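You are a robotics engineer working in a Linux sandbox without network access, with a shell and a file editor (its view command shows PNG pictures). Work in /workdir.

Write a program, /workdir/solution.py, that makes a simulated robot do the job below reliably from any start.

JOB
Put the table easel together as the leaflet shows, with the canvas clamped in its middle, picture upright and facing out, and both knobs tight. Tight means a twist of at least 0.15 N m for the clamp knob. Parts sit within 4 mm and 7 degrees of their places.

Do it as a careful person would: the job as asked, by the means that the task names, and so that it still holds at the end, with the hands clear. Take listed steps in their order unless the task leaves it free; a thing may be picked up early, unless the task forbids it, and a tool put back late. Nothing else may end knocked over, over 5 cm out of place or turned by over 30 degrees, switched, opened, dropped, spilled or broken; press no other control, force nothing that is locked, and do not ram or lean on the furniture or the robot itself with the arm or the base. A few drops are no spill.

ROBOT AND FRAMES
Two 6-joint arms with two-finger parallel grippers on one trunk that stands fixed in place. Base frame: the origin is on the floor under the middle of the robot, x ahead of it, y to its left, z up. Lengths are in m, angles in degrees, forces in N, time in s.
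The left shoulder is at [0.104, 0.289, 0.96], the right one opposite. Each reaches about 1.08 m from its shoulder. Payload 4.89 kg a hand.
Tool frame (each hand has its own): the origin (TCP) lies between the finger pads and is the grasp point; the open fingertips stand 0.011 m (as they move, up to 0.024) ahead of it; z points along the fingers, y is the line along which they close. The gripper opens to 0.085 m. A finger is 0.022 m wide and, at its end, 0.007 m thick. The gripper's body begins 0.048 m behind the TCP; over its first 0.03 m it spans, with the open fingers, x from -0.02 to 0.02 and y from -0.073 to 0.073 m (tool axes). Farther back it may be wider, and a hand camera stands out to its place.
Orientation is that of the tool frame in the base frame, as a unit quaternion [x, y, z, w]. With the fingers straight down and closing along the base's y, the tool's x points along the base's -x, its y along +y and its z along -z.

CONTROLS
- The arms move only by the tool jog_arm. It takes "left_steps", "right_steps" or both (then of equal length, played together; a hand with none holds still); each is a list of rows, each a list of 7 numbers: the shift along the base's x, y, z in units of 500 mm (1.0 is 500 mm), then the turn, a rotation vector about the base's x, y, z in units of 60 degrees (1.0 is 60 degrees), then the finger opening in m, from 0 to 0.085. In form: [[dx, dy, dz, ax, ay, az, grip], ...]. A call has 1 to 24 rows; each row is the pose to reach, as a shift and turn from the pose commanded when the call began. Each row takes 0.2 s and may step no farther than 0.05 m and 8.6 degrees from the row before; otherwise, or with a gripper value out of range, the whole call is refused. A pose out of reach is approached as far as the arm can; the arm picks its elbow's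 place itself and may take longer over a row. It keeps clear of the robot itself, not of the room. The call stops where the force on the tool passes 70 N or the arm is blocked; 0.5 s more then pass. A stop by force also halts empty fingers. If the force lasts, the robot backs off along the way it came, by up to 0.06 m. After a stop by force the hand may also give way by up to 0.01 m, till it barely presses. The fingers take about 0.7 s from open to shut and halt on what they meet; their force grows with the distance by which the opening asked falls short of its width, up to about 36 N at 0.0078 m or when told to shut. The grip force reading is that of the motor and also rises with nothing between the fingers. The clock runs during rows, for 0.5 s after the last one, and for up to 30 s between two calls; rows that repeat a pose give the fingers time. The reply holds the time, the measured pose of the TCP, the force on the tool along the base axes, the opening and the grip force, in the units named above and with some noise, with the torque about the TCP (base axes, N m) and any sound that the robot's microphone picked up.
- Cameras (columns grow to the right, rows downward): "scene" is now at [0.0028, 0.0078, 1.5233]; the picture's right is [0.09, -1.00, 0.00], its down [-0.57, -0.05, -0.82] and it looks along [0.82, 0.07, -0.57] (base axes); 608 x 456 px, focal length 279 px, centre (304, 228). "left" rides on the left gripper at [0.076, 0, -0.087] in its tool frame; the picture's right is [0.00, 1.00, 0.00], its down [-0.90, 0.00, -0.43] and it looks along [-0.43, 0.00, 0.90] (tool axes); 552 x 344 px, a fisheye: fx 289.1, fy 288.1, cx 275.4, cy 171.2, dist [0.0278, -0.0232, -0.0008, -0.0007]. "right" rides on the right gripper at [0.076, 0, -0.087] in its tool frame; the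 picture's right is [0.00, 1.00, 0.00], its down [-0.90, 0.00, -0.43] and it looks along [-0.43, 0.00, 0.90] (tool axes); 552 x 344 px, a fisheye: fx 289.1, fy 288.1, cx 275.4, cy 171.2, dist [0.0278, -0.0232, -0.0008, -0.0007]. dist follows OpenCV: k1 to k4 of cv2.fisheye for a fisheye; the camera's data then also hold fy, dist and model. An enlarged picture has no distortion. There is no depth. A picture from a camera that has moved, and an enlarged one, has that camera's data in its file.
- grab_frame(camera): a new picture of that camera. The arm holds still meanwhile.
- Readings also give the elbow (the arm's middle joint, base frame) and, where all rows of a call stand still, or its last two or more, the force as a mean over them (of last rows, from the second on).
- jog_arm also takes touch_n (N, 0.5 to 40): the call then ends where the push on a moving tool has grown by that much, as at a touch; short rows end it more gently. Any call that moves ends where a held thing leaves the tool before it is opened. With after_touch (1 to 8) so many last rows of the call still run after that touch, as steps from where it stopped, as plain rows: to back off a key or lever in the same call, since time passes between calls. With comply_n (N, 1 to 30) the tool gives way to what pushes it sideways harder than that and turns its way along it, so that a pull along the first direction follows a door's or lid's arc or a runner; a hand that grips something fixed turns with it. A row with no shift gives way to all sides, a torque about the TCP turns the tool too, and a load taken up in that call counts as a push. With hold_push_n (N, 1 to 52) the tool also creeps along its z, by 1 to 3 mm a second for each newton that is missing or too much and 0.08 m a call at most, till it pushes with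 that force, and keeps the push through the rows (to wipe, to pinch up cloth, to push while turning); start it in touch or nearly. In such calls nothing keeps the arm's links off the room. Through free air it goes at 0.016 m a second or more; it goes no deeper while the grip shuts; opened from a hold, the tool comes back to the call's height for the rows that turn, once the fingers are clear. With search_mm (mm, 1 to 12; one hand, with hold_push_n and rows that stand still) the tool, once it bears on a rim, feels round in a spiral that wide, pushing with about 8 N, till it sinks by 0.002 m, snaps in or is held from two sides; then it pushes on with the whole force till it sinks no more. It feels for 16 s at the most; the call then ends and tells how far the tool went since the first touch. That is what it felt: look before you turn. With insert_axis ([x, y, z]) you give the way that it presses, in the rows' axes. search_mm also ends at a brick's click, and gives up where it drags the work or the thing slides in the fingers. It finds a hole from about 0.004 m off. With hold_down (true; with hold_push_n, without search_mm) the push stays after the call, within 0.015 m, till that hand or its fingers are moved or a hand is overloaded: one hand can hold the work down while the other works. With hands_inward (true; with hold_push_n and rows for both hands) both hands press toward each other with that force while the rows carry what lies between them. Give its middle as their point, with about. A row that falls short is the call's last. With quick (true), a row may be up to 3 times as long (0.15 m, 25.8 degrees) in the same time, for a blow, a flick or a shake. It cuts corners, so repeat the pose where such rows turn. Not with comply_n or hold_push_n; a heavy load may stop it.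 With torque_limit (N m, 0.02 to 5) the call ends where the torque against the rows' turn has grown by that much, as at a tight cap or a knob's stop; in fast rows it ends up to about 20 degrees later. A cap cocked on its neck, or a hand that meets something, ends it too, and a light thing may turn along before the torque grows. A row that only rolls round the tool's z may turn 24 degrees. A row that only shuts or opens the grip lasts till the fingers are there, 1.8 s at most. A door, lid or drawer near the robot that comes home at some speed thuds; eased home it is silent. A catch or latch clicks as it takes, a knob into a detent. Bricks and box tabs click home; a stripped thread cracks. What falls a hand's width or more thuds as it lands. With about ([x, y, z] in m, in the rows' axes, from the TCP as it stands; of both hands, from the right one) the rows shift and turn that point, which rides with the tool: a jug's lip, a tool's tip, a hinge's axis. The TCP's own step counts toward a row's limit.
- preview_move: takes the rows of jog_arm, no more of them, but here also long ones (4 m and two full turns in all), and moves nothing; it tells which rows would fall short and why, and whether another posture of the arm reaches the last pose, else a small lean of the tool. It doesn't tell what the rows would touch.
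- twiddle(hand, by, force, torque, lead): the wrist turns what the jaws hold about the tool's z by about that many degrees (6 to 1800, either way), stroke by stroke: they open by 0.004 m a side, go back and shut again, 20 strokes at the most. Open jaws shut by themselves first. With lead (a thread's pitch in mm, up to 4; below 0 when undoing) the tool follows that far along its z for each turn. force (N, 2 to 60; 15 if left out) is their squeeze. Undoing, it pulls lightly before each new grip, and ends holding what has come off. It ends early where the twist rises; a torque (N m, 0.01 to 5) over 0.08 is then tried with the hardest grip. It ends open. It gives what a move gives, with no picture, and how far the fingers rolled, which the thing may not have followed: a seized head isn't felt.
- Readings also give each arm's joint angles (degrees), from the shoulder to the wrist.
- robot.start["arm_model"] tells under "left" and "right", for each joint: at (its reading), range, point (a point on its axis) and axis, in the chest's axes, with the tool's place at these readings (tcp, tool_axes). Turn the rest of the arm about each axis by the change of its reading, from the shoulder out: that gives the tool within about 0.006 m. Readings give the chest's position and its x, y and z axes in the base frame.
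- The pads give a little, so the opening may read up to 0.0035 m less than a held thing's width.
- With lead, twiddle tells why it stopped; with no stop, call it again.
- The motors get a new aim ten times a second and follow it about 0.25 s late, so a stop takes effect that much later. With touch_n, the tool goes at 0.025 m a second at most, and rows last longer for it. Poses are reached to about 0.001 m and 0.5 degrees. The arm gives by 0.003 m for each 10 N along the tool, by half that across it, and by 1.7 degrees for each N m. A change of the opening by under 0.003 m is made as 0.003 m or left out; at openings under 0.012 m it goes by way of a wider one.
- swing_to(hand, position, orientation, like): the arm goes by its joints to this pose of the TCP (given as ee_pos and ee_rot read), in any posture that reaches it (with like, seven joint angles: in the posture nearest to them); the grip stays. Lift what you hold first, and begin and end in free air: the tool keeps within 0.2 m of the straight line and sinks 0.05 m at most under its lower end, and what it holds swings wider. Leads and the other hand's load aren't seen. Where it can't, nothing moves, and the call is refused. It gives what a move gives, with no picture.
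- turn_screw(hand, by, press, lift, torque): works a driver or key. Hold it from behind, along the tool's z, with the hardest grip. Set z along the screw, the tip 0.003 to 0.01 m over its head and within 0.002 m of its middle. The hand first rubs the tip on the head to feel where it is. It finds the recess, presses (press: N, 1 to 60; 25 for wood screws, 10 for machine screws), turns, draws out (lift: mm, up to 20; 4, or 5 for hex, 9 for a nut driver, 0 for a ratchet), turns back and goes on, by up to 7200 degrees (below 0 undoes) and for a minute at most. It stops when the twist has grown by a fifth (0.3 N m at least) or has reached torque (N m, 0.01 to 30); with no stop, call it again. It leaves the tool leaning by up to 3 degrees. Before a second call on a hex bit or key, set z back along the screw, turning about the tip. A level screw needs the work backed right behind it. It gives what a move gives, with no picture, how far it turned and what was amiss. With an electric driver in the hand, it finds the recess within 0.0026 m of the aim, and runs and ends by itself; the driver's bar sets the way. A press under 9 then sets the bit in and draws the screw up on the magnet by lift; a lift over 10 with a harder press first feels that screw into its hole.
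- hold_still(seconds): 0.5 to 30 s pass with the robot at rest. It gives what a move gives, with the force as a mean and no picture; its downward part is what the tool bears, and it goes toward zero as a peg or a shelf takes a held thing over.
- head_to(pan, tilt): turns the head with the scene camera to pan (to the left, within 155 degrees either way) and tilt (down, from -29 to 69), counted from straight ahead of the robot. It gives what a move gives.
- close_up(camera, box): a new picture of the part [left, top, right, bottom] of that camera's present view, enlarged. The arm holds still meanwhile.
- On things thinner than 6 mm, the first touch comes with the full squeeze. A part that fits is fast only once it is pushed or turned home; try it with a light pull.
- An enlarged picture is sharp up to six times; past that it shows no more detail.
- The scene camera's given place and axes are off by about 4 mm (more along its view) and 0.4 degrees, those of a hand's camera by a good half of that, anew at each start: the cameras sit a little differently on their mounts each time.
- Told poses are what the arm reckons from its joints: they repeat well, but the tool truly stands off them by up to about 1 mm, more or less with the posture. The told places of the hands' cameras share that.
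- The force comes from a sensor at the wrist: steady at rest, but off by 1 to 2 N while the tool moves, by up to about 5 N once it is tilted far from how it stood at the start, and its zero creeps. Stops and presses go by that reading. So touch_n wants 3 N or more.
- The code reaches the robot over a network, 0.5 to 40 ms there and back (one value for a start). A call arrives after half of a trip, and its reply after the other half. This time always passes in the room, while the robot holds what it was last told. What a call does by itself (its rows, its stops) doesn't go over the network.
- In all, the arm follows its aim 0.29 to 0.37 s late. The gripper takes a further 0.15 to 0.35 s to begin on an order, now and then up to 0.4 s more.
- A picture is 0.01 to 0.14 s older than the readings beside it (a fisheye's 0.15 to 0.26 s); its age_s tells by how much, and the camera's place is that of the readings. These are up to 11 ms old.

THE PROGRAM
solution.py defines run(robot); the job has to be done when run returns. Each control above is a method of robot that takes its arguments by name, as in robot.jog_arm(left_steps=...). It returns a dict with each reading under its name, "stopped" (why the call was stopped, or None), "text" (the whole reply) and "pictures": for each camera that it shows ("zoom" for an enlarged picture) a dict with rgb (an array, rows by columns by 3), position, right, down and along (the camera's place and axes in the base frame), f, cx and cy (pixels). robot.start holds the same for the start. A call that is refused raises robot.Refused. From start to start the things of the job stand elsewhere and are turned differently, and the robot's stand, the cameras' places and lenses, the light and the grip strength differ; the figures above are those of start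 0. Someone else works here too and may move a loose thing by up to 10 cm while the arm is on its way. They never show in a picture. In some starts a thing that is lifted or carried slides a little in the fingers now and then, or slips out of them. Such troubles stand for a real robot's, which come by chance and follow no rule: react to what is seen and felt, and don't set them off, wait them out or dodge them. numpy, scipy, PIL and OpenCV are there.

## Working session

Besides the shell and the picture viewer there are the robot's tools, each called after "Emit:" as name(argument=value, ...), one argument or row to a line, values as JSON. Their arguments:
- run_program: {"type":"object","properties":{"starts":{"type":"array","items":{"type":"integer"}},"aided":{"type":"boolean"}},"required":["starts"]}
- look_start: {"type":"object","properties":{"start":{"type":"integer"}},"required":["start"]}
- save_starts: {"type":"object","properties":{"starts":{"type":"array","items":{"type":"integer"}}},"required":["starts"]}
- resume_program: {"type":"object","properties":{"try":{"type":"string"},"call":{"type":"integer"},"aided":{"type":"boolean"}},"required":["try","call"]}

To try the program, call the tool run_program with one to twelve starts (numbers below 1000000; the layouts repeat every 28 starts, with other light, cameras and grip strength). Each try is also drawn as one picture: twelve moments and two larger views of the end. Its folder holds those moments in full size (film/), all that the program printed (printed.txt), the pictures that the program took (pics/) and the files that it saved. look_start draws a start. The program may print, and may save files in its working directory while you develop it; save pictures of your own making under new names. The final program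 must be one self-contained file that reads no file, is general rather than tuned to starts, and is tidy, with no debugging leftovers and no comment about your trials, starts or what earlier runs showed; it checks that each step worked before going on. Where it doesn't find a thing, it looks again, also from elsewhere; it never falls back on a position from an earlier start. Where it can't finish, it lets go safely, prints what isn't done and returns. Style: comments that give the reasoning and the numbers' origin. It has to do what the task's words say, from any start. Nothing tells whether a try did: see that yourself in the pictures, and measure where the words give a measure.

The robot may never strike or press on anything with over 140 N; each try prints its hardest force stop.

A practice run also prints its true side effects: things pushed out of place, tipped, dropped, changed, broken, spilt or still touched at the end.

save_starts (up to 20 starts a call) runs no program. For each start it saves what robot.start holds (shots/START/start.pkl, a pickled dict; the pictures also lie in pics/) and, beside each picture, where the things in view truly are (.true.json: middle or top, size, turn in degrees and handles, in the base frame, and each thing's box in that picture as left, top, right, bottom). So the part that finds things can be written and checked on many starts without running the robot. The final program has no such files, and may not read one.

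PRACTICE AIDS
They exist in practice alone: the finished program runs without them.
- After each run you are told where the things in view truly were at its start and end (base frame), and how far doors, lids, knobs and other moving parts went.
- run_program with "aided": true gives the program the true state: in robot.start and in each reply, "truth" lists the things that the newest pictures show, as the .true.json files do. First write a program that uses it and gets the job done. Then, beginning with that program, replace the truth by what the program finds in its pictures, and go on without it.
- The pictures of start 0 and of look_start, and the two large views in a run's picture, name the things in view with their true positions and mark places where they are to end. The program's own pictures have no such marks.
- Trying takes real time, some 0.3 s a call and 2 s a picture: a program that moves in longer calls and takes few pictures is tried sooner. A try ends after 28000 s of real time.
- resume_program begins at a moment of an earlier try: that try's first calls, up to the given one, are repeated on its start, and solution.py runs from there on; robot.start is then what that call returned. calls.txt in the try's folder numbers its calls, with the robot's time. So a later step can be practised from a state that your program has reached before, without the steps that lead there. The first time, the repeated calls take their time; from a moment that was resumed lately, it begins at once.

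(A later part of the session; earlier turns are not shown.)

```bash
cd /workdir/runs; for s in 6 13 3 7; do echo "--- $s"; awk '/DONE ledge/{p=1} /DONE canvas/{p=0} p' 030_start$s/log.txt | grep -v "saved\|NOTE" | cut -c1-190; done; cat /tmp/g3_*.txt | grep -c ok;  cat /tmp/g3_*.txt | grep -v " ok " 
```

```text
--- 6
[570s c249] DONE ledge cpu 26
[570s c249] == usable canvas {'left': [0.0, 0.0, 0.1, 0.1, 0.2, 0.2, 0.21, 0.21], 'right': [0.06, 0.06, 0.22, 0.22, 0.48, 0.48, 0.68, 0.68]} 0.2s
[570s c249] == usable canvas {'left': [0.02, 0.02, 0.2, 0.2, 0.29, 0.29, 0.29, 0.29], 'right': [0.1, 0.1, 0.23, 0.23, 0.48, 0.48, 0.68, 0.68]} 0.2s
[570s c249] pick ('right', np.float64(0.016), '[ -0.   -94.25  74.98] r[-94.15 -94.15 -49.01]', array([0., 0., 1.]), 'skew', 0, 'passes', 0) 0.0s
[582s c253] see_lying True [ 110.15 -278.71   -0.46] r[0.34 0.05 0.06]
[588s c256] take True right 0.016 22.4 [0.04 0.   0.52] r[ 0.    0.19 -0.  ]
[610s c266]   carry [-12.04   0.12  22.21] r[ 0.02 -0.07 -0.05] F[ 0.13  1.4  -0.18] T[-0.24 -0.   -0.09]
[615s c270] see_held 0.84 [(0.89, 154.0), (0.88, 176.0), (0.74, 127.0)] grasp [  0.53 -93.1   73.2 ] r[-91.63 -91.84 -50.64]
[615s c270]   joint [-11.99  -5.73  19.84] r[-2.86  0.01 -0.59] F[ 0.64  1.5  -0.19] T[-0.24  0.03 -0.04] ['[  0.12 -54.95 -39.9 ] r[-0.12  0.71  0.65]', '[ -0.19  55.21 -39.72] r[-0.1   0.5
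[619s c271]   carry [-12.43   0.08  21.66] r[-0.21  0.3  -0.04] F[-0.14  2.4  -0.42] T[-0.27 -0.01 -0.12]
[619s c274] see_held 0.87 [(0.92, 146.0), (0.93, 167.0), (0.75, 126.0)] grasp [  0.79 -93.22  73.22] r[-91.62 -92.08 -50.96]
[619s c274]   joint [-13.02   0.39  22.38] r[-0.23  1.49  0.03] F[-0.14  2.4  -0.42] T[-0.28 -0.01 -0.11] ['[  0.18 -55.14 -39.84] r[-0.12  0.68  0.59]', '[ -0.1   55.41 -39.73] r[-0.05  0.5
[624s c275]   carry [-12.24   0.2   21.86] r[ 0.09 -0.22  0.12] F[-0.38  2.1  -0.15] T[-0.29 -0.04 -0.16]
[626s c276]   carry [ 0.66  0.35 10.54] r[ 0.09 -0.22  0.12] F[0.64 2.   0.41] T[-0.35  0.05 -0.03]
[629s c277]   slide [0.75 0.39 2.66] r[ 0.1  -0.14 -0.02] F[-0.15  2.2   0.29] T[-0.31  0.05 -0.07]
[629s c278] STOP jog_arm stopped in row 10 (right hand): the force on the tool changed by as much as was asked; the commanded pose now lies on the row's line, as far along as the tool g
[632s c278]   slide [0.47 0.52 0.19] r[ 0.28 -0.18  0.07] F[0.05 2.09 2.34] T[-0.21  0.05 -0.05]
[635s c283] seat [0.82 0.78 0.25] r[ 0.06  3.3  -0.16] False
[635s c283] Setback: the canvas didn't stay in its place.
[661s c291]    best_fit canvas 2 1 2 0.8 [ 47.67   0.28 126.16] r[-0.01 10.26  0.16]
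[661s c291] confirm canvas True
[661s c291] == usable canvas {'left': [0.02, 0.02, 0.2, 0.2, 0.29, 0.29, 0.29, 0.29], 'right': [0.1, 0.1, 0.23, 0.23, 0.48, 0.48, 0.68, 0.68]} 0.2s
[661s c291] pick ('left', np.float64(0.016), '[-0.   94.25 74.98] r[ 94.15  94.15 -49.01]', array([0.06, 0.46, 0.88]), 'skew', 0, 'passes', 0) 0.1s
[668s c296] see_lying True [ 46.83  -0.05 126.5 ] r[ 0.1  10.3  -0.48]
[674s c299] take True left 0.016 21.5 [-0.38  0.   -0.33] r[ 0.   -0.01 -0.  ]
[682s c303]   carry [-11.74   0.25  22.14] r[-0.17 -0.04  0.14] F[ 0.12  2.2  -1.3 ] T[-0.19 -0.03 -0.01]
[689s c308] see_held 0.86 [(0.9, 144.0), (0.88, 99.0), (0.81, 127.0)] grasp [ 1.47 93.52 75.  ] r[ 94.7   93.86 -49.88]
[689s c308]   joint [-10.57   0.71  25.2 ] r[-0.13  3.61  0.64] F[-0.2   2.1  -1.94] T[-0.25 -0.05  0.02] ['[ -0.08 -55.17 -39.58] r[-0.07  0.41  2.62]', '[  0.31  55.41 -39.71] r[ 0.03  0.4
[694s c309]   carry [-12.62  -0.01  21.47] r[ 0.21  0.14 -0.  ] F[ 0.25  2.1  -1.39] T[-0.19 -0.01 -0.04]
[694s c312] see_held 0.85 [(0.87, 150.0), (0.87, 113.0), (0.81, 114.0)] grasp [ 1.9  93.34 74.52] r[ 94.69  93.98 -50.1 ]
[694s c312]   joint [-13.17  -0.04  20.81] r[ 0.28 -1.7  -0.04] F[ 0.29  2.1  -1.38] T[-0.19 -0.01 -0.04] ['[  0.07 -55.23 -39.72] r[-0.11  0.59  0.52]', '[ -0.12  55.36 -39.63] r[ 0.01  0.5
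[699s c313]   carry [-11.85   0.03  21.75] r[-0.04 -0.28  0.03] F[-0.06  2.   -1.83] T[-0.22 -0.05  0.  ]
[701s c314]   carry [ 0.06 -0.04 11.46] r[-0.43 -0.31 -0.07] F[-0.24  1.9  -0.44] T[-0.45  0.01 -0.07]
[705s c315]   slide [-0.08  0.06  2.49] r[ 0.04  0.15 -0.01] F[ 0.35  2.2  -1.07] T[-0.13 -0.03  0.  ]
[705s c316] STOP jog_arm stopped in row 8 (left hand): the force on the tool changed by as much as was asked; the commanded pose now lies on the row's line, as far along as the tool got
[707s c316]   slide [0.02 0.23 0.58] r[-0.14  0.12 -0.1 ] F[0.29 2.6  0.94] T[-0.26 -0.05 -0.01]
[710s c321] seat [-1.1  -0.55  0.58] r[-0.16  0.68 -0.67] True
--- 13
[581s c258] DONE ledge cpu 26
[581s c258] == usable canvas {'left': [], 'right': []} 0.0s
[581s c258] == usable canvas {'left': [0.63, 0.63, 0.66, 0.66, 0.76, 0.76, 0.91, 0.91], 'right': []} 0.1s
[581s c258] == usable canvas {'left': [0.03, 0.03, 0.05, 0.05, 0.21, 0.21, 0.22, 0.22], 'right': []} 0.1s
[581s c258] == usable canvas {'left': [0.26, 0.26, 0.28, 0.28, 0.33, 0.33, 0.34, 0.34], 'right': []} 0.1s
[581s c258] pick ('right', np.float64(0.016), '[ -0.   -90.67 104.2 ] r[-90.73 -90.73 -52.38]', array([-0.04, -0.86,  0.51]), 'skew', 4, 'passes', 1) 10.3s
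[604s c263] see_lying True [ 110.36 -278.57   -1.1 ] r[0.25 0.04 0.09]
[610s c266] take True right 0.0159 24.9 [-0.36 -0.    0.26] r[-0.   -0.03  0.  ]
[628s c275] see_held 0.95 [(0.95, 243.0), (0.95, 210.0)] grasp [ -0.24 -88.94 101.7 ] r[-90.7  -90.56 -52.23]
[636s c278] take True left 0.0159 25.2 [-0.31  0.    0.72] r[-0.   -0.05 -0.  ]
[640s c280] handed to left [ -62.27 -154.68   59.17] r[ 11.31 -17.29  23.47]
[654s c285]   carry [-14.94  -0.19  21.61] r[  0.01 -10.13   0.33] F[-3.54 -1.61 -0.62] T[ 0.22 -0.24  0.48]
[662s c290] see_held 0.89 [(0.89, 219.0), (0.87, 107.0), (0.91, 136.0)] grasp [ 1.12 92.98 75.19] r[ 94.35  94.4  -49.22]
[662s c290]   joint [-14.63  -0.59  23.16] r[-0.16 -8.18  0.5 ] F[-3.37 -1.31 -0.45] T[ 0.18 -0.21  0.45] ['[  0.08 -55.21 -39.83] r[-0.07  0.52  0.91]', '[  0.11  55.54 -39.75] r[0.03 0.46 
[666s c291]   carry [-16.71   0.07  20.87] r[ 0.32 -9.71 -0.14] F[-3.4  -1.41 -0.96] T[ 0.15 -0.21  0.44]
[668s c292]   carry [-1.5  -0.44 11.07] r[ -0.33 -10.36  -0.21] F[-3.55 -1.51 -0.57] T[ 0.18 -0.23  0.47]
[672s c293]   slide [-0.2  -0.74  3.58] r[ -0.33 -10.36  -0.21] F[-3.78 -0.91 -0.4 ] T[ 0.17 -0.22  0.51]
[672s c294] STOP jog_arm stopped in row 9 (left hand): the force on the tool changed by as much as was asked; the commanded pose now lies on the row's line, as far along as the tool got
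[674s c294]   slide [-0.56 -0.68  1.49] r[ -0.43 -10.33  -0.32] F[-4.11 -0.61  2.08] T[ 0.12 -0.2   0.47]
[678s c299] seat [0.51 2.03 0.28] r[0.21 2.79 0.06] False
[678s c299] Setback: the canvas didn't stay in its place.
[703s c307]    best_fit canvas 2 1 2 0.83 [ 47.45   1.31 126.51] r[ 0.09 10.74  0.1 ]
[703s c307] confirm canvas True
[703s c307] == usable canvas {'left': [0.26, 0.26, 0.28, 0.28, 0.33, 0.33, 0.34, 0.34], 'right': []} 0.1s
[703s c307] pick ('left', np.float64(0.016), '[-0.   94.25 49.98] r[ 94.15  94.15 -49.01]', array([0., 0., 1.]), 'skew', 7, 'passes', 0) 1.0s
[719s c314] see_lying True [ 48.46   0.69 126.64] r[ 0.42 10.18  0.06]
[725s c317] take True left 0.0159 24.8 [-0.61  0.    0.07] r[ 0.   -0.35 -0.  ]
[733s c321]   carry [-15.35   0.12  21.54] r[ -0.13 -10.05   0.28] F[-3.62 -1.51 -0.73] T[ 0.19 -0.24  0.47]
[740s c326] see_held 0.86 [(0.83, 159.0), (0.92, 81.0), (0.88, 116.0)] grasp [ 1.38 92.74 49.19] r[ 94.39  94.14 -49.71]
[740s c326]   joint [-15.09   0.21  24.35] r[-0.29 -7.87  0.53] F[-3.34 -1.9  -0.63] T[ 0.21 -0.21  0.45] ['[  0.08 -55.2  -40.  ] r[-0.1   0.38  0.59]', '[  0.24  55.51 -39.73] r[0.03 0.17 
[745s c327]   carry [-16.65   0.11  20.  ] r[ 0.45 -9.81 -0.34] F[-3.27 -1.   -0.42] T[ 0.16 -0.19  0.41]
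[747s c328]   carry [-0.97  0.21 11.74] r[-0.2  -9.98  0.17] F[-3.56 -1.3  -0.56] T[ 0.15 -0.21  0.45]
[751s c329]   slide [0.76 0.03 3.69] r[-0.2  -9.98  0.17] F[-3.43 -1.7  -0.74] T[ 0.19 -0.19  0.46]
[751s c330] STOP jog_arm stopped in row 10 (left hand): the force on the tool changed by as much as was asked; the commanded pose now lies on the row's line, as far along as the tool go
[754s c330]   slide [0.42 0.08 1.72] r[ -0.38 -10.02   0.08] F[-3.45 -0.71  0.97] T[ 0.01 -0.17  0.4 ]
[758s c335] seat [-1.17  1.98  0.19] r[0.15 2.57 0.35] True
--- 3
[595s c257] DONE ledge cpu 23
[595s c257] == usable canvas {'left': [0.0, 0.0, 0.02, 0.02, 0.2, 0.2, 0.2, 0.2], 'right': [0.21, 0.21, 0.3, 0.3, 0.47, 0.47, 0.67, 0.67]} 0.1s
[595s c257] == usable canvas {'left': [0.02, 0.02, 0.2, 0.2, 0.23, 0.23, 0.23, 0.23], 'right': [0.47, 0.47, 0.49, 0.49, 0.53, 0.53, 0.68, 0.68]} 0.2s
[595s c257] pick ('right', np.float64(0.016), '[ -0.   -94.25  74.98] r[-94.15 -94.15 -49.01]', array([0., 0., 1.]), 'skew', 0, 'passes', 0) 0.0s
[608s c263] see_lying True [ 110.29 -279.8    -0.38] r[ 0.5   0.11 -0.01]
[614s c266] take True right 0.0159 34.8 [0.08 0.   0.39] r[-0.    0.24 -0.  ]
[636s c276]   carry [-10.4   -0.34  21.47] r[-0.31 -0.31 -0.33] F[-0.46  0.81 -4.25] T[ 0.25 -0.14 -0.12]
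[640s c280] see_held 0.89 [(0.94, 139.0), (0.96, 176.0), (0.76, 161.0)] grasp [  0.83 -93.15  73.14] r[-93.41 -93.63 -48.97]
[640s c280]   joint [-10.35  -2.27  25.38] r[-0.47  3.2  -0.14] F[-0.29  0.62 -2.94] T[ 0.12 -0.11 -0.09] ['[  0.34 -55.27 -39.9 ] r[-0.03  0.62  0.54]', '[ -0.12  55.72 -39.7 ] r[ 0.13  0.5
[645s c281]   carry [-12.42  -0.39  22.06] r[0.19 0.31 0.29] F[ 0.27  1.02 -3.49] T[ 0.15 -0.08 -0.01]
[645s c284] see_held 0.9 [(0.93, 144.0), (0.95, 176.0), (0.81, 158.0)] grasp [  0.87 -93.53  73.08] r[-93.41 -93.46 -48.93]
[645s c284]   joint [-12.01  -0.    21.99] r[-0.02  0.47  0.13] F[ 0.26  1.01 -3.49] T[ 0.15 -0.08 -0.02] ['[  0.28 -55.25 -39.79] r[-0.    0.62  0.25]', '[ -0.15  55.59 -39.75] r[ 0.11  0.6
[650s c285]   carry [-12.26   0.37  22.09] r[-0.12 -0.14  0.07] F[-0.74  1.12 -3.49] T[ 0.15 -0.15 -0.16]
[652s c286]   carry [ 0.48 -0.43  9.89] r[ 0.07  0.05 -0.27] F[-0.13  1.01 -2.62] T[ 0.05 -0.1  -0.07]
[656s c287]   slide [ 0.66 -0.16  1.83] r[ 0.04  0.08 -0.17] F[ 0.12  0.91 -3.1 ] T[ 0.1  -0.06 -0.01]
[656s c288] STOP jog_arm stopped in row 9 (right hand): the force on the tool changed by as much as was asked; the commanded pose now lies on the row's line, as far along as the tool go
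[658s c288]   slide [ 0.62 -0.02  0.72] r[ 0.29  0.05 -0.26] F[-0.96  0.81 -1.4 ] T[ 0.29 -0.12 -0.1 ]
[662s c293] seat [0.47 0.47 0.57] r[ 0.02  4.4  -0.74] False
[662s c293] Setback: the canvas didn't stay in its place.
[684s c300]    best_fit canvas 2 1 2 0.46 [ 39.7   -1.09 125.19] r[1.01 7.35 0.79]
[684s c300]    best_fit canvas 2 1 5 0.83 [ 46.1    0.91 126.66] r[ 0.09 10.93  0.25]
[684s c300] confirm canvas True
[684s c300] == usable canvas {'left': [0.02, 0.02, 0.2, 0.2, 0.23, 0.23, 0.23, 0.23], 'right': [0.47, 0.47, 0.49, 0.49, 0.53, 0.53, 0.68, 0.68]} 0.1s
[684s c300] pick ('left', np.float64(0.016), '[-0.   94.25 74.98] r[ 94.15  94.15 -49.01]', array([0.06, 0.46, 0.88]), 'skew', 0, 'passes', 0) 0.1s
[694s c304] see_lying True [ 47.64   0.18 127.03] r[ 0.2  10.24  0.3 ]
[700s c307] take True left 0.0159 34.7 [-0.11  0.   -0.15] r[ 0.    0.19 -0.  ]
[707s c311]   carry [-11.07  -0.15  22.23] r[-0.18 -0.23 -0.06] F[ 1.67  1.98 -3.57] T[-0.4   0.13 -0.16]
[715s c316] see_held 0.8 [(0.78, 160.0), (0.84, 112.0), (0.78, 84.0)] grasp [ 1.75 93.57 74.97] r[ 94.38  94.57 -49.24]
[715s c316]   joint [-11.48  -0.25  24.22] r[-0.33  2.35  0.05] F[ 0.77  2.39 -3.54] T[-0.42  0.06 -0.04] ['[  0.08 -54.91 -39.67] r[0.02 0.5  0.3 ]', '[  0.25  55.33 -39.77] r[ 0.08  0.48 -
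[719s c317]   carry [-12.82  -0.35  22.31] r[0.17 0.39 0.  ] F[ 1.24  1.78 -3.38] T[-0.35  0.1  -0.1 ]
[721s c318]   carry [-0.22 -0.17  9.43] r[-0.04 -0.13 -0.11] F[ 1.36  1.88 -3.46] T[-0.37  0.11 -0.14]
[725s c319]   slide [0.28 0.26 1.96] r[-0.09 -0.23  0.03] F[ 1.46  1.58 -2.74] T[-0.27  0.13 -0.14]
[725s c320] STOP jog_arm stopped in row 7 (left hand): the force on the tool changed by as much as was asked; the commanded pose now lies on the row's line, as far along as the tool got
[727s c320]   slide [0.48 0.52 0.34] r[-0.12 -0.2  -0.08] F[ 1.07  1.69 -1.18] T[-0.34  0.09 -0.1 ]
[730s c325] seat [-0.41  1.23  0.63] r[-0.17  0.92  0.59] True
--- 7
[529s c235] DONE ledge cpu 23
[529s c235] == usable canvas {'left': [], 'right': [1.54, 1.54]} 0.0s
[529s c235] == usable canvas {'left': [0.55, 0.55, 0.63, 0.63, 0.75, 0.75, 1.14, 1.14], 'right': [0.84, 0.84, 0.97, 0.97]} 0.1s
[529s c235] == usable canvas {'left': [1.07, 1.07], 'right': [1.19, 1.19, 1.23, 1.23]} 0.1s
[529s c235] pick ('right', np.float64(0.016), '[ -0.   -66.46  87.56] r[-100.84 -100.84  -41.77]', array([-0.03, -0.38,  0.92]), 'skew', 4, 'passes', 1) 13.6s
[556s c241] see_lying True [ 110.15 -278.86   -1.78] r[0.36 0.03 0.09]
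[562s c244] take True right 0.016 44.2 [-0.36  0.    0.43] r[ 0.    0.07 -0.  ]
[588s c257] see_held 0.92 [(0.86, 241.0), (0.99, 186.0)] grasp [  0.68 -64.69  84.51] r[-100.43  -99.96  -41.89]
[596s c260] take True left 0.016 43.7 [0.49 0.   0.25] r[ 0.   -0.16  0.  ]
[601s c262] handed to left [-124.21   51.47   54.64] r[ 1.24 21.18 -5.86]
[611s c266]   carry [-14.11   0.37  20.74] r[-0.11 -4.92  0.11] F[-0.62  1.18 -2.95] T[-0.28 -0.03  0.13]
[618s c271] see_held 0.84 [(0.86, 140.0), (0.9, 76.0), (0.77, 113.0)] grasp [ 0.6  92.74 48.42] r[ 93.68  94.05 -49.13]
[618s c271]   joint [-13.79   1.92  22.38] r[ 0.2  -3.15 -0.39] F[-0.85  1.88 -2.75] T[-0.32 -0.04  0.15] ['[  0.02 -54.9  -39.72] r[-0.06  0.41  1.01]', '[ -0.07  55.02 -39.72] r[-0.1   0.3
[622s c272]   carry [-14.08   0.44  22.41] r[ 0.13 -4.67 -0.32] F[-0.75  1.98 -2.74] T[-0.32 -0.03  0.13]
[624s c273]   carry [-1.22 -0.37 10.75] r[-0.14 -5.28  0.07] F[-0.78  1.68 -1.83] T[-0.21 -0.03  0.12]
[628s c274]   slide [ 0.23 -0.68  2.67] r[-0.14 -5.28  0.07] F[-0.94  0.88 -2.76] T[-0.24 -0.05  0.17]
[628s c275] STOP jog_arm stopped in row 8 (left hand): the force on the tool changed by as much as was asked; the commanded pose now lies on the row's line, as far along as the tool got
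[630s c275]   slide [ 0.58 -0.58  0.97] r[-0.26 -5.32  0.17] F[-1.16  1.08 -0.47] T[-0.3  -0.02  0.16]
[634s c280] seat [-1.28 -0.17  1.45] r[0.05 3.38 0.08] True
243
20 0.835 2 peg [-99. -49.   7.] [0.05 1.   0.  ] [ 0.  0. -1.]  FAIL no grasp for the peg 22s
22 0.835 2 peg [-98. -37.   7.] [-0.17  0.99 -0.03] [0.42 0.1  0.9 ]  FAIL no grasp for the peg 17s
19 0.835 9 knob [ 111. -256.   13.] [ 1.   -0.05  0.02] [0.05 0.96 0.27]  FAIL no grasp for the knob 8s
4 0.835 7 top rail [-18. 423.  -6.] [0. 0. 1.] [-1.  0.  0.]  FAIL no grasp for the top rail 21s
18 0.885 5 canvas [ 164. -271.   65.] [0. 0. 1.] [0. 1. 0.] any T FAIL the canvas can't be brought into a useful grasp 20s
```

```bash
cd /workdir/runs; for s in 14 3; do echo "--- $s"; grep -v "saved\|NOTE" 030_start$s/log.txt | grep -B16 -A14 "didn't go in" | cut -c1-250 | sed 's/STOP jog_arm.*/STOP/'; done
```

```text
--- 14
[144s c50] spot_in knob 4 [ -51.45 -395.92    1.08] r[-1.4  -0.31 72.33] 5s
[164s c56]    best_fit knob 2 1 2 0.83 [ -52.05 -396.48    0.55] r[ 0.23 -0.35 72.33]
[164s c56]    best_fit knob 2 2 2 0.83 [ -52.05 -396.48    0.54] r[ 0.24 -0.34 72.33]
[164s c56] confirm knob True
[164s c56] == usable upright {'left': [0.3, 0.5, 1.4], 'right': [0.3, 0.5, 0.85, 0.89]} 0.0s
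[164s c56] pick ('left', np.float64(0.022), '[-14.65   0.   118.93] r[  0. 105.   0.]', array([0., 0., 1.]), 'skew', 0, 'passes', 0) 0.0s
[171s c59] see_lying True [-150.39  145.04   14.36] r[ 0.01 89.8   0.  ]
[177s c62] take True left 0.0221 33.8 [-0.56  0.    0.11] r[0.   0.05 0.  ]
[194s c69]   carry [ 0.39  0.05 53.01] r[-0.02 -0.13  0.  ] F[ 0.18 -1.7   0.13] T[0.1  0.14 0.12]
[200s c73] see_held 0.95 [(0.92, 139.0), (1.0, 106.0), (0.0, 0.0)] grasp [-15.05  -0.44 120.23] r[  0.19 105.12  -0.58]
[200s c73]   joint [ 1.26  2.27 52.35] r[ 0.26 -0.19  0.44] F[ 0.83 -2.5   0.45] T[0.11 0.2  0.24] []
[202s c74]   carry [-0.55  0.84 52.89] r[ 0.32  0.28 -0.14] F[ 0.43 -1.9  -0.13] T[0.08 0.12 0.15]
[204s c75]   carry [-0.53 -0.36 42.62] r[-0.17  0.22 -0.11] F[ 0.16 -2.9   0.23] T[0.14 0.16 0.3 ]
[204s c76] STOP
[206s c76]   slide [-0.96 -0.4  39.91] r[-0.16  0.22  0.05] F[ 0.55 -2.2   2.03] T[0.1  0.15 0.19]
[224s c77]   feel [-0.58 -0.49 38.43] r[ 0.27 -1.21  0.76] F[2.39 0.09 8.25] T[ 0.2  -0.24  0.14] ["left joints allow a turn about the tool's z of: [180.0, -160.0]", 'the left tool went since the first touch: [-0.0026, -0.001, -0.0011]']
[224s c77] Setback: the upright didn't go in.
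[228s c79]   slide [-3.3  -2.75 49.21] r[-0.24 -0.03  0.13] F[-0.36 -2.3  -0.88] T[ 0.11 -0.02  0.2 ]
[228s c79] == usable upright {'left': [0.3, 0.5, 1.4], 'right': [0.3, 0.5, 0.86, 0.89]} 0.0s
[236s c82]   carry [ 0.07 -0.56 52.37] r[-0.24  0.13  0.13] F[-0.19 -1.6   0.47] T[0.09 0.18 0.12]
[242s c86] see_held 0.95 [(0.91, 130.0), (1.0, 103.0), (0.0, 0.0)] grasp [-15.98  -0.49 118.63] r[  0.   103.79  -0.57]
[242s c86]   joint [-1.44  0.06 53.69] r[-0.14  1.46 -0.05] F[-0.4  -2.1  -0.07] T[0.1  0.1  0.18] []
[244s c87]   carry [-0.02 -0.07 52.84] r[ 0.09 -0.19 -0.14] F[ 0.23 -1.7  -0.16] T[0.09 0.11 0.14]
[246s c88]   carry [ 0.74  1.03 43.43] r[ 0.09 -0.19 -0.14] F[ 0.48 -2.1   0.69] T[0.1  0.24 0.18]
[246s c89] STOP
[248s c89]   slide [ 1.24  0.59 39.22] r[ 0.09 -0.61  0.02] F[ 0.5  -2.2   1.71] T[0.1  0.15 0.23]
[248s c90] STOP
[254s c90]   feel [ 2.46  1.69 -0.08] r[ 0.11 -0.86  0.51] F[ 0.6  -1.8   2.34] T[0.12 0.19 0.13] ["left joints allow a turn about the tool's z of: [180.0, -160.0]", 'the left tool went since the first touch: [-0.0062, 0.0005, -0.0387]', 'stopped in 
[254s c91] STOP
[256s c91]   slide [ 2.46  1.69 -0.08] r[ 0.11 -0.86  0.51] F[ 0.17 -1.9   2.47] T[0.09 0.19 0.12]
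[260s c96] seat [-0.21  0.03  0.16] r[-0.07  0.68  0.68] True
--- 3
[151s c54] spot_in knob 3 [ 167.4  -267.5    -8.01] r[-22.06  18.06 -97.48] 3s
[167s c62]    best_fit knob 2 1 2 0.89 [ 167.66 -267.32   -8.29] r[-20.92  18.65 -97.77]
[167s c62]    best_fit knob 2 2 2 0.9 [ 167.67 -267.32   -8.29] r[-20.92  18.65 -97.77]
[167s c62] confirm knob True
[167s c62] == usable upright {'left': [0.3, 0.5, 1.48], 'right': [0.3, 0.5, 0.9, 0.94]} 0.0s
[167s c62] pick ('left', np.float64(0.022), '[-14.65   0.   118.93] r[  0. 105.   0.]', array([0., 0., 1.]), 'skew', 0, 'passes', 0) 0.0s
[175s c65] see_lying True [-149.05  144.62   15.08] r[ 0.01 89.9  -0.  ]
[180s c68] take True left 0.0219 34.9 [0.13 0.   0.6 ] r[0.   0.13 0.  ]
[198s c75]   carry [-0.16 -0.32 52.75] r[-0.03 -0.11  0.27] F[ 3.12  0.19 -3.81] T[-0.06 -0.33  0.03]
[205s c79] see_held 0.97 [(0.96, 141.0), (0.99, 108.0), (0.85, 11.0)] grasp [-14.85  -0.25 118.65] r[  0.15 105.21  -0.22]
[205s c79]   joint [ 1.28  1.54 52.77] r[ 0.1  -0.22 -0.15] F[ 2.76 -0.31 -4.08] T[-0.05 -0.37  0.08] []
[207s c80]   carry [ 0.34  0.18 52.3 ] r[-0.04 -0.22  0.34] F[ 3.35 -0.41 -3.97] T[-0.03 -0.33  0.09]
[209s c81]   carry [-1.13 -0.51 43.57] r[ 0.02  0.35 -0.07] F[ 2.99  0.19 -3.63] T[-0.06 -0.29  0.03]
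[209s c82] STOP
[211s c82]   slide [-1.63 -0.88 40.12] r[ 0.02  0.35 -0.23] F[ 3.   -0.51 -3.12] T[-0.05 -0.45  0.1 ]
[228s c83]   feel [-2.36 -0.58 39.44] r[-0.55 -0.06 -0.29] F[ 3.03 -2.89  4.61] T[-0.29 -0.34  0.06] ["left joints allow a turn about the tool's z of: [180.0, -160.0]", 'the left tool went since the first touch: [-0.0016, 0.0013, -0.0005]']
[228s c83] Setback: the upright didn't go in.
[233s c85]   slide [-1.17  2.13 48.51] r[ 0.1   0.19 -0.15] F[ 2.92 -0.31 -3.84] T[-0.03 -0.33  0.07]
[233s c85] == usable upright {'left': [0.3, 0.5, 1.47], 'right': [0.3, 0.5, 0.91, 0.94]} 0.0s
[240s c88]   carry [-0.2  -0.02 53.08] r[-0.04  0.35  0.34] F[ 3.4   0.29 -3.66] T[-0.04 -0.29  0.02]
[247s c92] see_held 0.98 [(0.97, 139.0), (0.99, 104.0), (0.84, 9.0)] grasp [-15.5   -0.1  117.96] r[ -0.01 103.87  -0.51]
[247s c92]   joint [-2.21  0.75 53.25] r[0.24 1.66 0.39] F[ 2.96  0.49 -2.92] T[-0.06 -0.2  -0.02] []
[249s c93]   carry [ 0.04 -0.3  52.82] r[ 0.05 -0.09 -0.25] F[ 3.28 -0.21 -3.57] T[-0.04 -0.31  0.07]
[251s c94]   carry [ 0.67  0.38 43.08] r[ 0.05 -0.09 -0.25] F[ 3.07 -0.11 -3.51] T[-0.04 -0.3   0.07]
[251s c95] STOP
[253s c95]   slide [ 0.59  0.22 39.19] r[ 0.05 -0.24 -0.09] F[ 4.24  0.79 -2.69] T[-0.08 -0.5  -0.04]
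[253s c96] STOP
[260s c96]   feel [ 0.8   1.3  -0.07] r[ 0.55 -0.09  0.38] F[ 3.15  1.09 -1.67] T[-0.05 -0.31 -0.01] ["left joints allow a turn about the tool's z of: [180.0, -160.0]", 'the left tool went since the first touch: [-0.006, -0.0005, -0.0383]', 'stopped 
[260s c97] STOP
[261s c97]   slide [ 0.83  1.26 -0.07] r[ 0.48 -0.15  0.47] F[ 3.46  0.19 -1.72] T[-0.06 -0.34  0.05]
[266s c102] seat [0.   0.11 0.08] r[-0.02  0.6   0.41] True
```

```bash
cd /workdir/runs; for s in 0 3; do echo "--- $s"; awk '/DONE top rail/{p=1} p' 030_start$s/log.txt | grep -v "saved\|NOTE\|STOP\|carry\|sweep\|see_held\|best_fit" | cut -c1-120 | awk '/stroke/{printf "%s(%s) ", $4,$5; s=1; next} {if(s) print ""; s=0; print}' | grep -v "pressed pegs"; done
```

```text
--- 0
[914s c415] DONE top rail cpu 15
[959s c433] pegs home True ['[ 0.16  0.1  -0.67] r[ 0.35  0.25 -0.  ]', '[ 0.17 -0.06 -0.52] r[0.17 0.16 0.  ]'] base [ 
[959s c433] == usable knob {'left': [0.08, 0.2, 0.35], 'right': []} 0.0s
[959s c433] pick ('left', 0.028, '[14.87 -0.   21.41] r[-147.45    0.    103.24]', array([0., 0., 1.]), 'skew', 0, 'pass
[976s c438] see_lying True [-148.86 -304.67    0.33] r[ -0.27  -0.33 161.04]
[982s c441] take True left 0.0272 35.6 [0.02 0.   0.04] r[-0.   -0.13  0.  ]
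[999s c450]   joint [-1.88 -0.3  21.68] r[ 0.68 -0.44  0.18] F[-1.05 -1.9  -0.39] T[ 0.07 -0.07  0.26] ['[ -0.08 -54.97 
[1013s c454]   slide [-0.33 -0.3   7.86] r[-0.16 -0.03 -0.08] F[-0.95 -2.1  -1.49] T[0.16 0.06 0.37]
[1015s c455]   slide [-0.53 -0.16  7.82] r[-0.24 -0.03 -0.16] F[-0.66 -2.1   0.8 ] T[ 0.15 -0.02  0.33]
[1025s c462]   on stud 8.29
[1079s c496]   on stud 8.36
[1147s c542]   on stud 8.51
[1216s c588]   on stud 8.52
[1285s c634]   on stud 8.53
[1354s c680]   on stud 8.55
[1423s c726]   on stud 8.52
[1483s c769] seat [-3.8   0.09 -2.29] r[ 0.2  -0.36 -0.16] False
[1483s c769] Setback: a knob didn't get tight on the rail.
[1506s c778] confirm knob True
[1517s c784]   on stud 8.08
-75(0.06) -75(0.03) -75(0.03) -75(0.05) 
[1588s c819]   on stud 7.14
-75(0.0) -75(-0.02) -75(0.06) -75(0.06) -75(0.04) -75(0.1) -75(0.08) 
[1683s c866]   on stud 5.62
-75(0.07) -75(-0.03) -75(0.01) -75(0.02) -75(0.04) -75(-0.01) -75(0.01) 
[1778s c913]   on stud 4.44
-75(0.03) -75(0.07) -75(0.04) -75(0.0) -75(0.03) -75(0.07) -75(0.07) 
[1872s c960]   on stud 3.01
-75(0.06) -75(0.09) -75(0.01) -75(0.03) -75(0.49) -75(0.18) -75(0.33) 
[1931s c992] seat [-0.77  0.66  0.75] r[-0.07  0.37  2.02] True
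[1931s c992] DONE knob cpu 36
[1972s c1011] pegs home True ['[-0.02  0.21 -0.71] r[0.5 0.1 0. ]', '[ 0.04  0.15 -0.6 ] r[0.12 0.16 0.01]'] base [-0.51
[1972s c1011] == usable knob {'left': [0.08, 0.2, 0.35], 'right': []} 0.0s
[1972s c1011] pick None 3.4s
[1972s c1011] any_hold right 0.028 0.043 [ 177.42 -272.44   17.78] r[166.11 -29.73  45.48] [0. 0. 1.] skew 4 16.4s
[2007s c1018] see_lying True [ 181.29 -273.3     4.16] r[ 37.34 176.05   0.31]
[2014s c1021] take True right 0.0281 36.2 [-0.21  0.    0.18] r[-0.   -0.11  0.  ]
[2016s c1022] pick ('right', 0.028, '[  0.     0.   -11.33] r[  0.   0. 105.]', array([0., 0., 1.]), 'skew', 0, 'passes'
[2042s c1030] set_down [-128.86 -355.42   16.11] r[ 121.52 -132.77   -0.24]
[2051s c1036] confirm knob True
[2051s c1036] pick ('right', 0.028, '[  0.     0.   -11.33] r[ 0.  0. 30.]', array([0., 0., 1.]), 'skew', 0, 'passes', 1
[2058s c1039] see_lying True [-128.31 -355.14   16.96] r[-121.5   132.78    0.26]
[2065s c1042] take True right 0.0272 35.8 [ 0.11  0.   -0.03] r[0.   0.18 0.  ]
[2093s c1053] take True left 0.0272 35.9 [-0.69  0.    0.31] r[-0.   -0.17 -0.  ]
[2096s c1055] handed to left [ -22.26 -239.08   98.85] r[-81.5  -76.76 -21.13]
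[2122s c1067]   joint [-2.5  -0.32 20.28] r[ 0.27 -0.55  0.09] F[-0.27 -2.41 -0.35] T[-0.01 -0.01  0.34] ['[  0.05  54.9
[2135s c1071]   slide [0.26 0.11 8.32] r[ 0.26 -0.23  0.25] F[-0.8  -2.33 -0.24] T[-0.02 -0.01  0.34]
[2137s c1072]   slide [-0.67 -0.33  6.82] r[ 0.18 -0.23  0.33] F[-0.31 -2.2   0.96] T[-0.01  0.    0.31]
-55(0.05) 
[2155s c1082]   on stud 6.88
-155(0.03) -155(0.04) -155(0.03) -155(0.03) 
[2256s c1122]   on stud 5.21
-155(-0.02) -155(-0.01) -155(0.04) -155(0.02) -155(0.03) -155(0.03) -155(0.02) 
[2395s c1174]   on stud 2.14
-155(0.02) -155(0.13) -90(0.06) -60(0.13) -60(0.55) -60(0.54) 
[2452s c1202] seat [-0.91  0.31  1.19] r[-0.16  0.01  0.16] True
[2452s c1202] DONE knob cpu 66
[2497s c1223] pegs home True ['[ 0.02  0.27 -0.7 ] r[0.53 0.23 0.  ]', '[-0.02  0.05 -0.53] r[ 0.1  -0.02  0.  ]'] base 
[2497s c1223] == usable cup {'left': [0.2, 0.4, 0.55], 'right': [0.2, 0.2, 0.4, 0.4, 0.55, 0.59]} 0.1s
[2497s c1223] pick ('left', 0.04, '[-0.   -4.98 41.67] r[-116.4   116.4    20.53]', array([0., 0., 1.]), 'skew', 0, 'pas
[2516s c1229] see_lying True [ -48.36 -192.86    0.25] r[ 0.1   0.21 23.06]
[2523s c1232] take True left 0.04 35.7 [ 0.25  0.   -0.61] r[ 0.  -0.2  0. ]
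[2543s c1241]   joint [ 0.01  0.2  22.99] r[ 0.67 -1.5  -0.18] F[ 0.41 -0.49 -0.6 ] T[0.06 0.04 0.04] []
[2551s c1244]   slide [0.81 0.06 3.76] r[-0.01  0.    0.28] F[ 0.32 -0.79 -0.5 ] T[0.1  0.02 0.08]
[2554s c1245]   slide [0.71 0.05 0.96] r[-0.01  0.    0.28] F[ 0.52 -0.58  0.3 ] T[ 0.08 -0.03  0.07]
[2558s c1250] seat [ 0.23 -0.08 -0.59] r[ 0.11 -0.04  0.07] True
[2558s c1250] DONE cup cpu 10
[2558s c1250] The easel is put together, and both knobs are tight.
--- 3
[1096s c486] DONE top rail cpu 67
[1140s c504] pegs home True ['[ 0.01  0.46 -0.57] r[ 0.24  0.45 -0.  ]', '[-0.04  0.23 -0.67] r[ 0.06  0.14 -0.  ]'] bas
[1140s c504] == usable knob {'left': [0.08, 0.2, 0.35], 'right': []} 0.0s
[1140s c504] pick ('left', 0.028, '[-12.52   3.36  25.08] r[ 16.34 124.15  -8.51]', array([0., 0., 1.]), 'skew', 0, 'pas
[1158s c510] see_lying True [ -52.97 -280.45    0.68] r[  0.14   0.02 -13.16]
[1164s c513] take True left 0.0273 34.7 [ 0.06 -0.    0.19] r[-0.   -0.13  0.  ]
[1182s c523]   joint [-2.06  0.4  20.69] r[ 0.05 -1.37  0.43] F[ 1.98 -0.83 -1.97] T[ 0.02 -0.08  0.16] ['[ -0.2  -54.91
[1195s c527]   slide [ 0.53 -0.16  8.17] r[-0.08 -0.03 -0.2 ] F[ 1.76 -1.42 -1.91] T[ 0.1  -0.05  0.21]
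[1197s c528]   slide [ 0.43 -0.1   8.15] r[ 0.01 -0.03 -0.14] F[ 2.18 -1.13 -1.42] T[ 0.08 -0.04  0.16]
[1209s c537]   on stud 8.26
[1264s c571]   on stud 8.39
[1332s c617]   on stud 8.49
[1401s c663]   on stud 8.53
[1471s c709]   on stud 8.53
[1540s c755]   on stud 8.55
[1610s c801]   on stud 8.46
[1670s c844] seat [0.3  0.28 0.29] r[-0.26 -0.29 -0.17] False
[1670s c844] Setback: a knob didn't get tight on the rail.
[1691s c852] confirm knob True
[1703s c857]   on stud 5.87
-110(0.02) -110(0.04) -110(-0.0) -110(0.04) 
[1784s c894]   on stud 4.69
-110(0.05) -110(0.04) -110(0.0) -110(-0.02) -110(0.11) -110(0.07) -110(0.06) 
[1894s c943]   on stud 2.61
-110(0.04) -110(0.04) -110(0.01) -110(0.02) -110(-0.0) -110(0.1) -110(0.03) 
[2007s c994]   on stud 0.49
-110(0.08) -110(0.07) -110(0.22) -110(0.24) 
[2048s c1014] seat [-0.17  0.65  0.89] r[-0.22  0.15  1.16] True
[2048s c1014] DONE knob cpu 41
[2096s c1036] pegs home True ['[ 0.    0.5  -0.57] r[ 0.37 -0.01  0.  ]', '[-0.17  0.13 -0.6 ] r[ 0.14 -0.01 -0.  ]'] ba
[2096s c1036] == usable knob {'left': [0.08, 0.2, 0.35], 'right': []} 0.0s
[2096s c1036] pick None 2.2s
[2096s c1036] any_hold right 0.028 0.043 [ 168.36 -266.97   19.95] r[ -1.35 150.42   0.73] [0. 0. 1.] skew 5 14.5s
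[2126s c1043] see_lying True [ 168.38 -266.64   -7.7 ] r[ -20.51   19.43 -100.85]
[2132s c1046] take True right 0.0261 35.2 [ 0.22 -0.   -0.14] r[ 0.    0.02 -0.  ]
[2135s c1047] pick ('left', 0.028, '[ -6.48 -11.23  25.08] r[-64.29 111.35  33.47]', array([0., 0., 1.]), 'skew', 0, 'pa
[2153s c1054] set_down [ -47.76 -344.49    1.19] r[  0.11   0.19 -83.81]
[2164s c1061] confirm knob True
[2164s c1061] pick ('left', 0.028, '[ -3.36 -12.52  25.08] r[-79.52 103.63  41.39]', array([0., 0., 1.]), 'skew', 0, 'pa
[2180s c1067] see_lying True [ -48.37 -344.84    0.5 ] r[  0.32   0.17 -83.7 ]
[2186s c1070] take True left 0.0276 34.8 [ 0.34  0.   -0.44] r[-0.    0.19 -0.  ]
[2208s c1082]   joint [-3.14  0.13 19.38] r[-0.71 -0.69 -0.23] F[ 2.47 -1.5  -2.28] T[ 0.08 -0.06  0.23] ['[ -0.07  55.1
[2222s c1086]   slide [0.09 0.27 8.9 ] r[ 0.25  0.04 -0.02] F[ 2.81 -1.6  -1.91] T[0.08 0.06 0.24]
[2224s c1087]   slide [-0.19  0.05  6.61] r[ 0.25  0.04 -0.02] F[ 3.05 -1.29 -1.05] T[0.06 0.02 0.18]
-55(0.04) 
[2241s c1097]   on stud 6.46
-135(0.05) -135(0.08) -135(0.05) -135(0.06) 
[2331s c1136]   on stud 5.03
-135(0.05) -135(0.04) -135(0.02) -135(0.01) -135(0.01) -135(-0.04) -135(0.05) 
[2455s c1187]   on stud 2.29
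-135(0.04) -135(0.01) -135(0.04) -135(0.08) -80(0.08) -60(0.59) -60(0.35) 
[2526s c1219] seat [-0.9   0.5   0.89] r[-0.04 -0.05  2.16] True
[2526s c1219] DONE knob cpu 47
[2571s c1240] pegs home True ['[-0.03  0.32 -0.65] r[0.22 0.2  0.01]', '[-0.09  0.14 -0.75] r[0.12 0.02 0.  ]'] base [-0
[2571s c1240] == usable cup {'left': [0.2, 0.4, 0.55], 'right': [0.2, 0.21, 0.4, 0.42, 0.55, 0.67]} 0.1s
[2571s c1240] pick ('left', 0.04, '[-4.31 -2.49 41.67] r[-41.55 155.05   7.33]', array([0., 0., 1.]), 'skew', 0, 'passes
[2588s c1245] see_lying True [-137.93 -234.72    0.85] r[ -0.08  -0.97 -96.89]
[2594s c1248] take True left 0.0399 34.4 [-0.4  -0.    0.15] r[-0.   -0.09 -0.  ]
[2610s c1256]   joint [-1.63  0.35 21.07] r[-0.28 -1.17  0.33] F[ 1.46 -1.56 -1.99] T[0.17 0.14 0.1 ] []
[2618s c1259]   slide [0.53 0.29 4.42] r[ 0.03 -0.24 -0.2 ] F[ 0.85 -1.38 -1.6 ] T[0.17 0.08 0.1 ]
[2621s c1260]   slide [0.44 0.08 0.72] r[ 0.03 -0.24 -0.2 ] F[ 1.24 -1.06 -0.8 ] T[0.11 0.02 0.08]
[2624s c1265] seat [-0.07 -0.34 -0.46] r[ 0.03 -0.03 -0.  ] True
[2624s c1265] DONE cup cpu 8
[2624s c1265] The easel is put together, and both knobs are tight.
```

```bash
cd /workdir/runs; for s in 0 3 6 7 13 14 21 26; do echo "--- $s"; awk '/DONE top rail/{p=1} p' 030_start$s/log.txt | grep "sweep\|joint\|DONE knob\|on stud" | cut -c1-260 | awk '/sweep/{printf "%s%s ", $4,$5; s=1; next} /on stud/{printf "| "; next} {if(s) print ""; s=0; print}' | cut -c1-260; done
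```

```text
--- 0
[999s c450]   joint [-1.88 -0.3  21.68] r[ 0.68 -0.44  0.18] F[-1.05 -1.9  -0.39] T[ 0.07 -0.07  0.26] ['[ -0.08 -54.97 -40.74] r[ 0.07  0.43 -0.12]']
[0,0] [0,0] [0,0] [0,0] | [0,0] [0,0] [0,0] | [0,0] [0,0] [0,0] | [0,0] [0,0] [0,0] | [0,0] [0,0] [0,0] | [0,0] [0,0] [0,0] | [0,0] [0,0] [0,0] | [-35,40] [0,0] [0,0] | [-35,40] [0,0] [0,0] | [-35,40] [0,0] [0,0] | [-35,40] [0,0] [0,0] | [-35,40] [0,0] [0,0] |
[1931s c992] DONE knob cpu 36
[2122s c1067]   joint [-2.5  -0.32 20.28] r[ 0.27 -0.55  0.09] F[-0.27 -2.41 -0.35] T[-0.01 -0.01  0.34] ['[  0.05  54.95 -40.06] r[-0.    0.42  0.05]']
[-55,35] [-55,35] [-85,60] [-85,70] | [-55,35] [-85,60] [-85,70] | [-55,35] [-85,60] [-85,70] | 
[2452s c1202] DONE knob cpu 66
[2543s c1241]   joint [ 0.01  0.2  22.99] r[ 0.67 -1.5  -0.18] F[ 0.41 -0.49 -0.6 ] T[0.06 0.04 0.04] []
--- 3
[1182s c523]   joint [-2.06  0.4  20.69] r[ 0.05 -1.37  0.43] F[ 1.98 -0.83 -1.97] T[ 0.02 -0.08  0.16] ['[ -0.2  -54.91 -40.61] r[ 0.12  0.43 -0.21]']
[0,0] [0,0] [0,0] [0,0] | [0,0] [0,0] [0,0] | [0,0] [0,0] [0,0] | [0,0] [0,0] [0,0] | [0,0] [0,0] [0,0] | [0,0] [0,0] [0,0] | [0,0] [0,0] [0,0] | [-45,40] [-65,45] [-75,35] | [-45,40] [-65,45] [-75,35] | [-45,40] [-65,45] [-75,35] | [-45,40] [-65,45] [-75,35] 
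[2048s c1014] DONE knob cpu 41
[2208s c1082]   joint [-3.14  0.13 19.38] r[-0.71 -0.69 -0.23] F[ 2.47 -1.5  -2.28] T[ 0.08 -0.06  0.23] ['[ -0.07  55.1  -39.93] r[0.06 0.46 0.09]']
[-75,50] [-60,35] [-80,55] [-75,55] | [-60,35] [-80,55] [-75,55] | [-60,35] [-80,55] [-75,55] | 
[2526s c1219] DONE knob cpu 47
[2610s c1256]   joint [-1.63  0.35 21.07] r[-0.28 -1.17  0.33] F[ 1.46 -1.56 -1.99] T[0.17 0.14 0.1 ] []
--- 6
[1189s c514]   joint [-3.85  1.02 22.34] r[-0.55 -0.37  0.04] F[-0.76  0.5  -1.37] T[-0.04 -0.23 -0.1 ] ['[ -0.18 -54.9  -41.06] r[0.23 0.61 0.05]']
[1193s c518]   joint [-0.22 -0.37 17.97] r[-0.02  0.12  0.04] F[-0.6   0.6  -1.13] T[-0.06 -0.18 -0.1 ] ['[ -0.14 -55.05 -40.1 ] r[0.12 0.61 0.1 ]']
[0,0] [-35,35] [0,0] [0,0] | [-35,35] [0,0] [0,0] | [-35,35] [0,0] [0,0] | [-35,35] [0,0] [0,0] | [-35,35] [0,0] [0,0] | [-35,35] [0,0] [0,0] | [-35,35] [0,0] [0,0] | 
[1804s c826] DONE knob cpu 24
[1892s c865]   joint [-4.23  0.33 20.86] r[ 0.51 -0.7  -0.09] F[-1.56  0.27 -2.02] T[-0.03 -0.33 -0.1 ] ['[ -0.06  54.97 -40.08] r[ 0.1   0.67 -0.03]']
[1896s c869]   joint [ 0.04 -0.43 19.28] r[ 0.49  0.19 -0.08] F[-1.53  0.08 -1.61] T[-0.02 -0.28 -0.05] ['[ -0.07  54.98 -39.97] r[ 0.04  0.64 -0.05]']
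[-80,50] [-65,35] [-80,50] [-25,0] | [-65,35] [-80,50] [-25,0] | [-65,35] [-80,50] [-25,0] | [-65,35] [-80,50] [-25,0] | 
[2270s c1033] DONE knob cpu 26
[2362s c1073]   joint [-1.08  0.99 21.48] r[ 0.33 -0.38  0.09] F[-0.12  0.8  -0.4 ] T[-0.12 -0.01 -0.04] []
--- 7
[976s c442]   joint [-2.49 -1.23 19.65] r[-1.25 -1.16 -0.19] F[1.01 1.32 0.49] T[-0.14  0.22 -0.19] ['[ -0.12 -54.95 -40.02] r[-0.12  0.55  0.01]']
[-15,20] [-45,30] [-65,35] [-65,25] | [-45,30] [-65,35] [-65,25] | [-45,30] [-65,35] [-65,25] | [-45,30] [-65,35] [-65,25] | [-45,30] [-65,35] [-65,25] | 
[1399s c656] DONE knob cpu 19
[1482s c692]   joint [-1.81 -0.38 20.16] r[ 0.11 -0.61 -0.1 ] F[0.9  1.54 0.88] T[-0.11  0.27 -0.25] ['[  0.11  54.98 -40.09] r[-0.07  0.42  0.03]']
[-70,50] [-60,35] [-70,50] [-65,40] | [-60,35] [-70,50] [-65,40] | [-60,35] [-70,50] [-65,40] | [-60,35] [-70,50] [-65,40] | 
[1843s c854] DONE knob cpu 25
[1928s c891]   joint [ 0.4  -0.95 21.63] r[ 0.81 -1.18  0.07] F[ 0.54  1.62 -0.  ] T[-0.22  0.11 -0.09] []
--- 13
[1081s c487]   joint [-3.42  0.1  19.7 ] r[-0.32 -0.46  0.15] F[-1.9   2.7   0.97] T[ 0.04  0.23 -0.28] ['[ -0.14 -54.99 -40.08] r[0.02 0.53 0.19]']
[-45,35] [-45,35] [-65,40] [-65,30] | [-45,35] [-65,40] [-65,30] | [-45,35] [-65,40] [-65,30] | [-45,35] [-65,40] [-65,30] | [-45,35] [-65,40] [-65,30] | 
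[1529s c700] DONE knob cpu 23
[1713s c771]   joint [-2.06 -0.15 20.02] r[-2.33 -1.    0.25] F[-2.05  1.63  0.84] T[-0.01  0.07 -0.14] ['[ -0.2   55.11 -40.14] r[ 0.16  0.48 -0.  ]']
[0,0] [-60,35] [-70,55] [-65,0] | [-60,35] [-70,55] [-65,0] | [-60,35] [-70,55] [-65,0] | [-60,35] [-70,55] [-65,0] | 
[2070s c927] DONE knob cpu 61
[2155s c963]   joint [-0.39  0.1  21.62] r[ 0.02 -1.61  0.  ] F[-0.51  0.28  1.2 ] T[-0.01 -0.    0.01] []
--- 14
[1096s c474]   joint [-1.24  0.81 19.42] r[ 0.28 -0.55 -0.03] F[ 0.33 -2.7   0.48] T[0.26 0.13 0.23] ['[  0.14 -55.05 -39.85] r[0.17 0.32 0.07]']
[-75,50] [-45,40] [-65,50] [-75,50] | [-45,40] [-65,50] [-75,50] | [-45,40] [-65,50] [-75,50] | [-45,40] [-65,50] [-75,50] | 
[1457s c640] DONE knob cpu 22
[1550s c680]   joint [-0.65  0.23 19.61] r[ 0.58 -1.11  0.08] F[ 0.13 -1.5  -0.58] T[ 0.16 -0.01  0.1 ] ['[ -0.32  55.09 -39.87] r[ 0.09  0.63 -0.04]']
[-85,60] [-60,35] [-90,60] [-85,60] | [-60,35] [-90,60] [-85,60] | [-60,35] [-90,60] [-85,60] | 
[1858s c809] DONE knob cpu 23
[1951s c852]   joint [ 1.55  0.14 20.89] r[-0.3   0.54  0.14] F[-2.08 -1.53  0.01] T[ 0.12 -0.18  0.23] []
--- 21
[973s c433]   joint [-1.37  0.53 20.09] r[-0.04 -0.57  0.16] F[ 1.03 -1.7   2.12] T[-0.03  0.31  0.29] ['[ -0.14 -54.97 -39.98] r[ 0.11  0.44 -0.07]']
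[-45,35] [-45,35] [-65,45] [-75,40] | [-45,35] [-65,45] [-75,40] | [-45,35] [-65,45] [-75,40] | [-45,35] [-65,45] [-75,40] | 
[1348s c606] DONE knob cpu 23
[1513s c671]   joint [-2.67  0.43 19.94] r[-0.36 -0.37 -0.21] F[ 0.99 -0.07  0.69] T[-0.08  0.2   0.03] ['[  0.02  55.04 -39.86] r[0.19 0.35 0.07]']
[-85,55] [-65,35] [-90,60] [-85,55] | [-65,35] [-90,60] [-85,55] | [-65,35] [-90,60] [-85,55] | 
[1824s c800] DONE knob cpu 52
[1905s c835]   joint [ 0.87 -0.49 21.55] r[ 0.19 -0.63 -0.08] F[0.4  0.01 0.7 ] T[-0.03  0.16  0.02] []
[1925s c839]   feel [ 0.48 -0.3   0.15] r[ 0.03 -1.69  2.34] F[1.39 0.44 1.5 ] T[-0.09  0.33  0.02] ["left joints allow a turn about the tool's z of: [190.0, -160.0]", 'the left tool went since the first touch: [-0.0013, -0.0006, -0.0057]', 'stopped in row 4 (
--- 26
[1016s c444]   joint [-1.03  1.08 19.25] r[ 0.53 -0.23 -0.37] F[ 3.34  4.01 -1.13] T[-0.15 -0.04 -0.46] ['[ -0.33 -54.86 -39.95] r[0.22 0.5  0.01]']
[-10,50] [-45,45] [-65,50] [-15,20] | [-45,45] [-65,50] [-15,20] | [-45,45] [-65,50] [-15,20] | [-45,45] [-65,50] [-15,20] | 
[1404s c629] DONE knob cpu 19
[1491s c670]   joint [-1.18 -0.49 20.49] r[-0.38 -0.09  0.11] F[ 3.01  3.29 -2.11] T[-0.11 -0.19 -0.4 ] ['[  0.03  54.95 -40.01] r[0.09 0.28 0.2 ]']
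[0,0] [-60,35] [0,0] [0,0] | [-60,35] [0,0] [0,0] | [-60,35] [0,0] [0,0] | [-60,35] [0,0] [0,0] | 
[1872s c850] DONE knob cpu 21
[1956s c887]   joint [ 0.95  0.51 21.52] r[ 1.18 -0.69  0.2 ] F[ 1.24  1.45 -1.3 ] T[-0.16  0.08 -0.07] []
```

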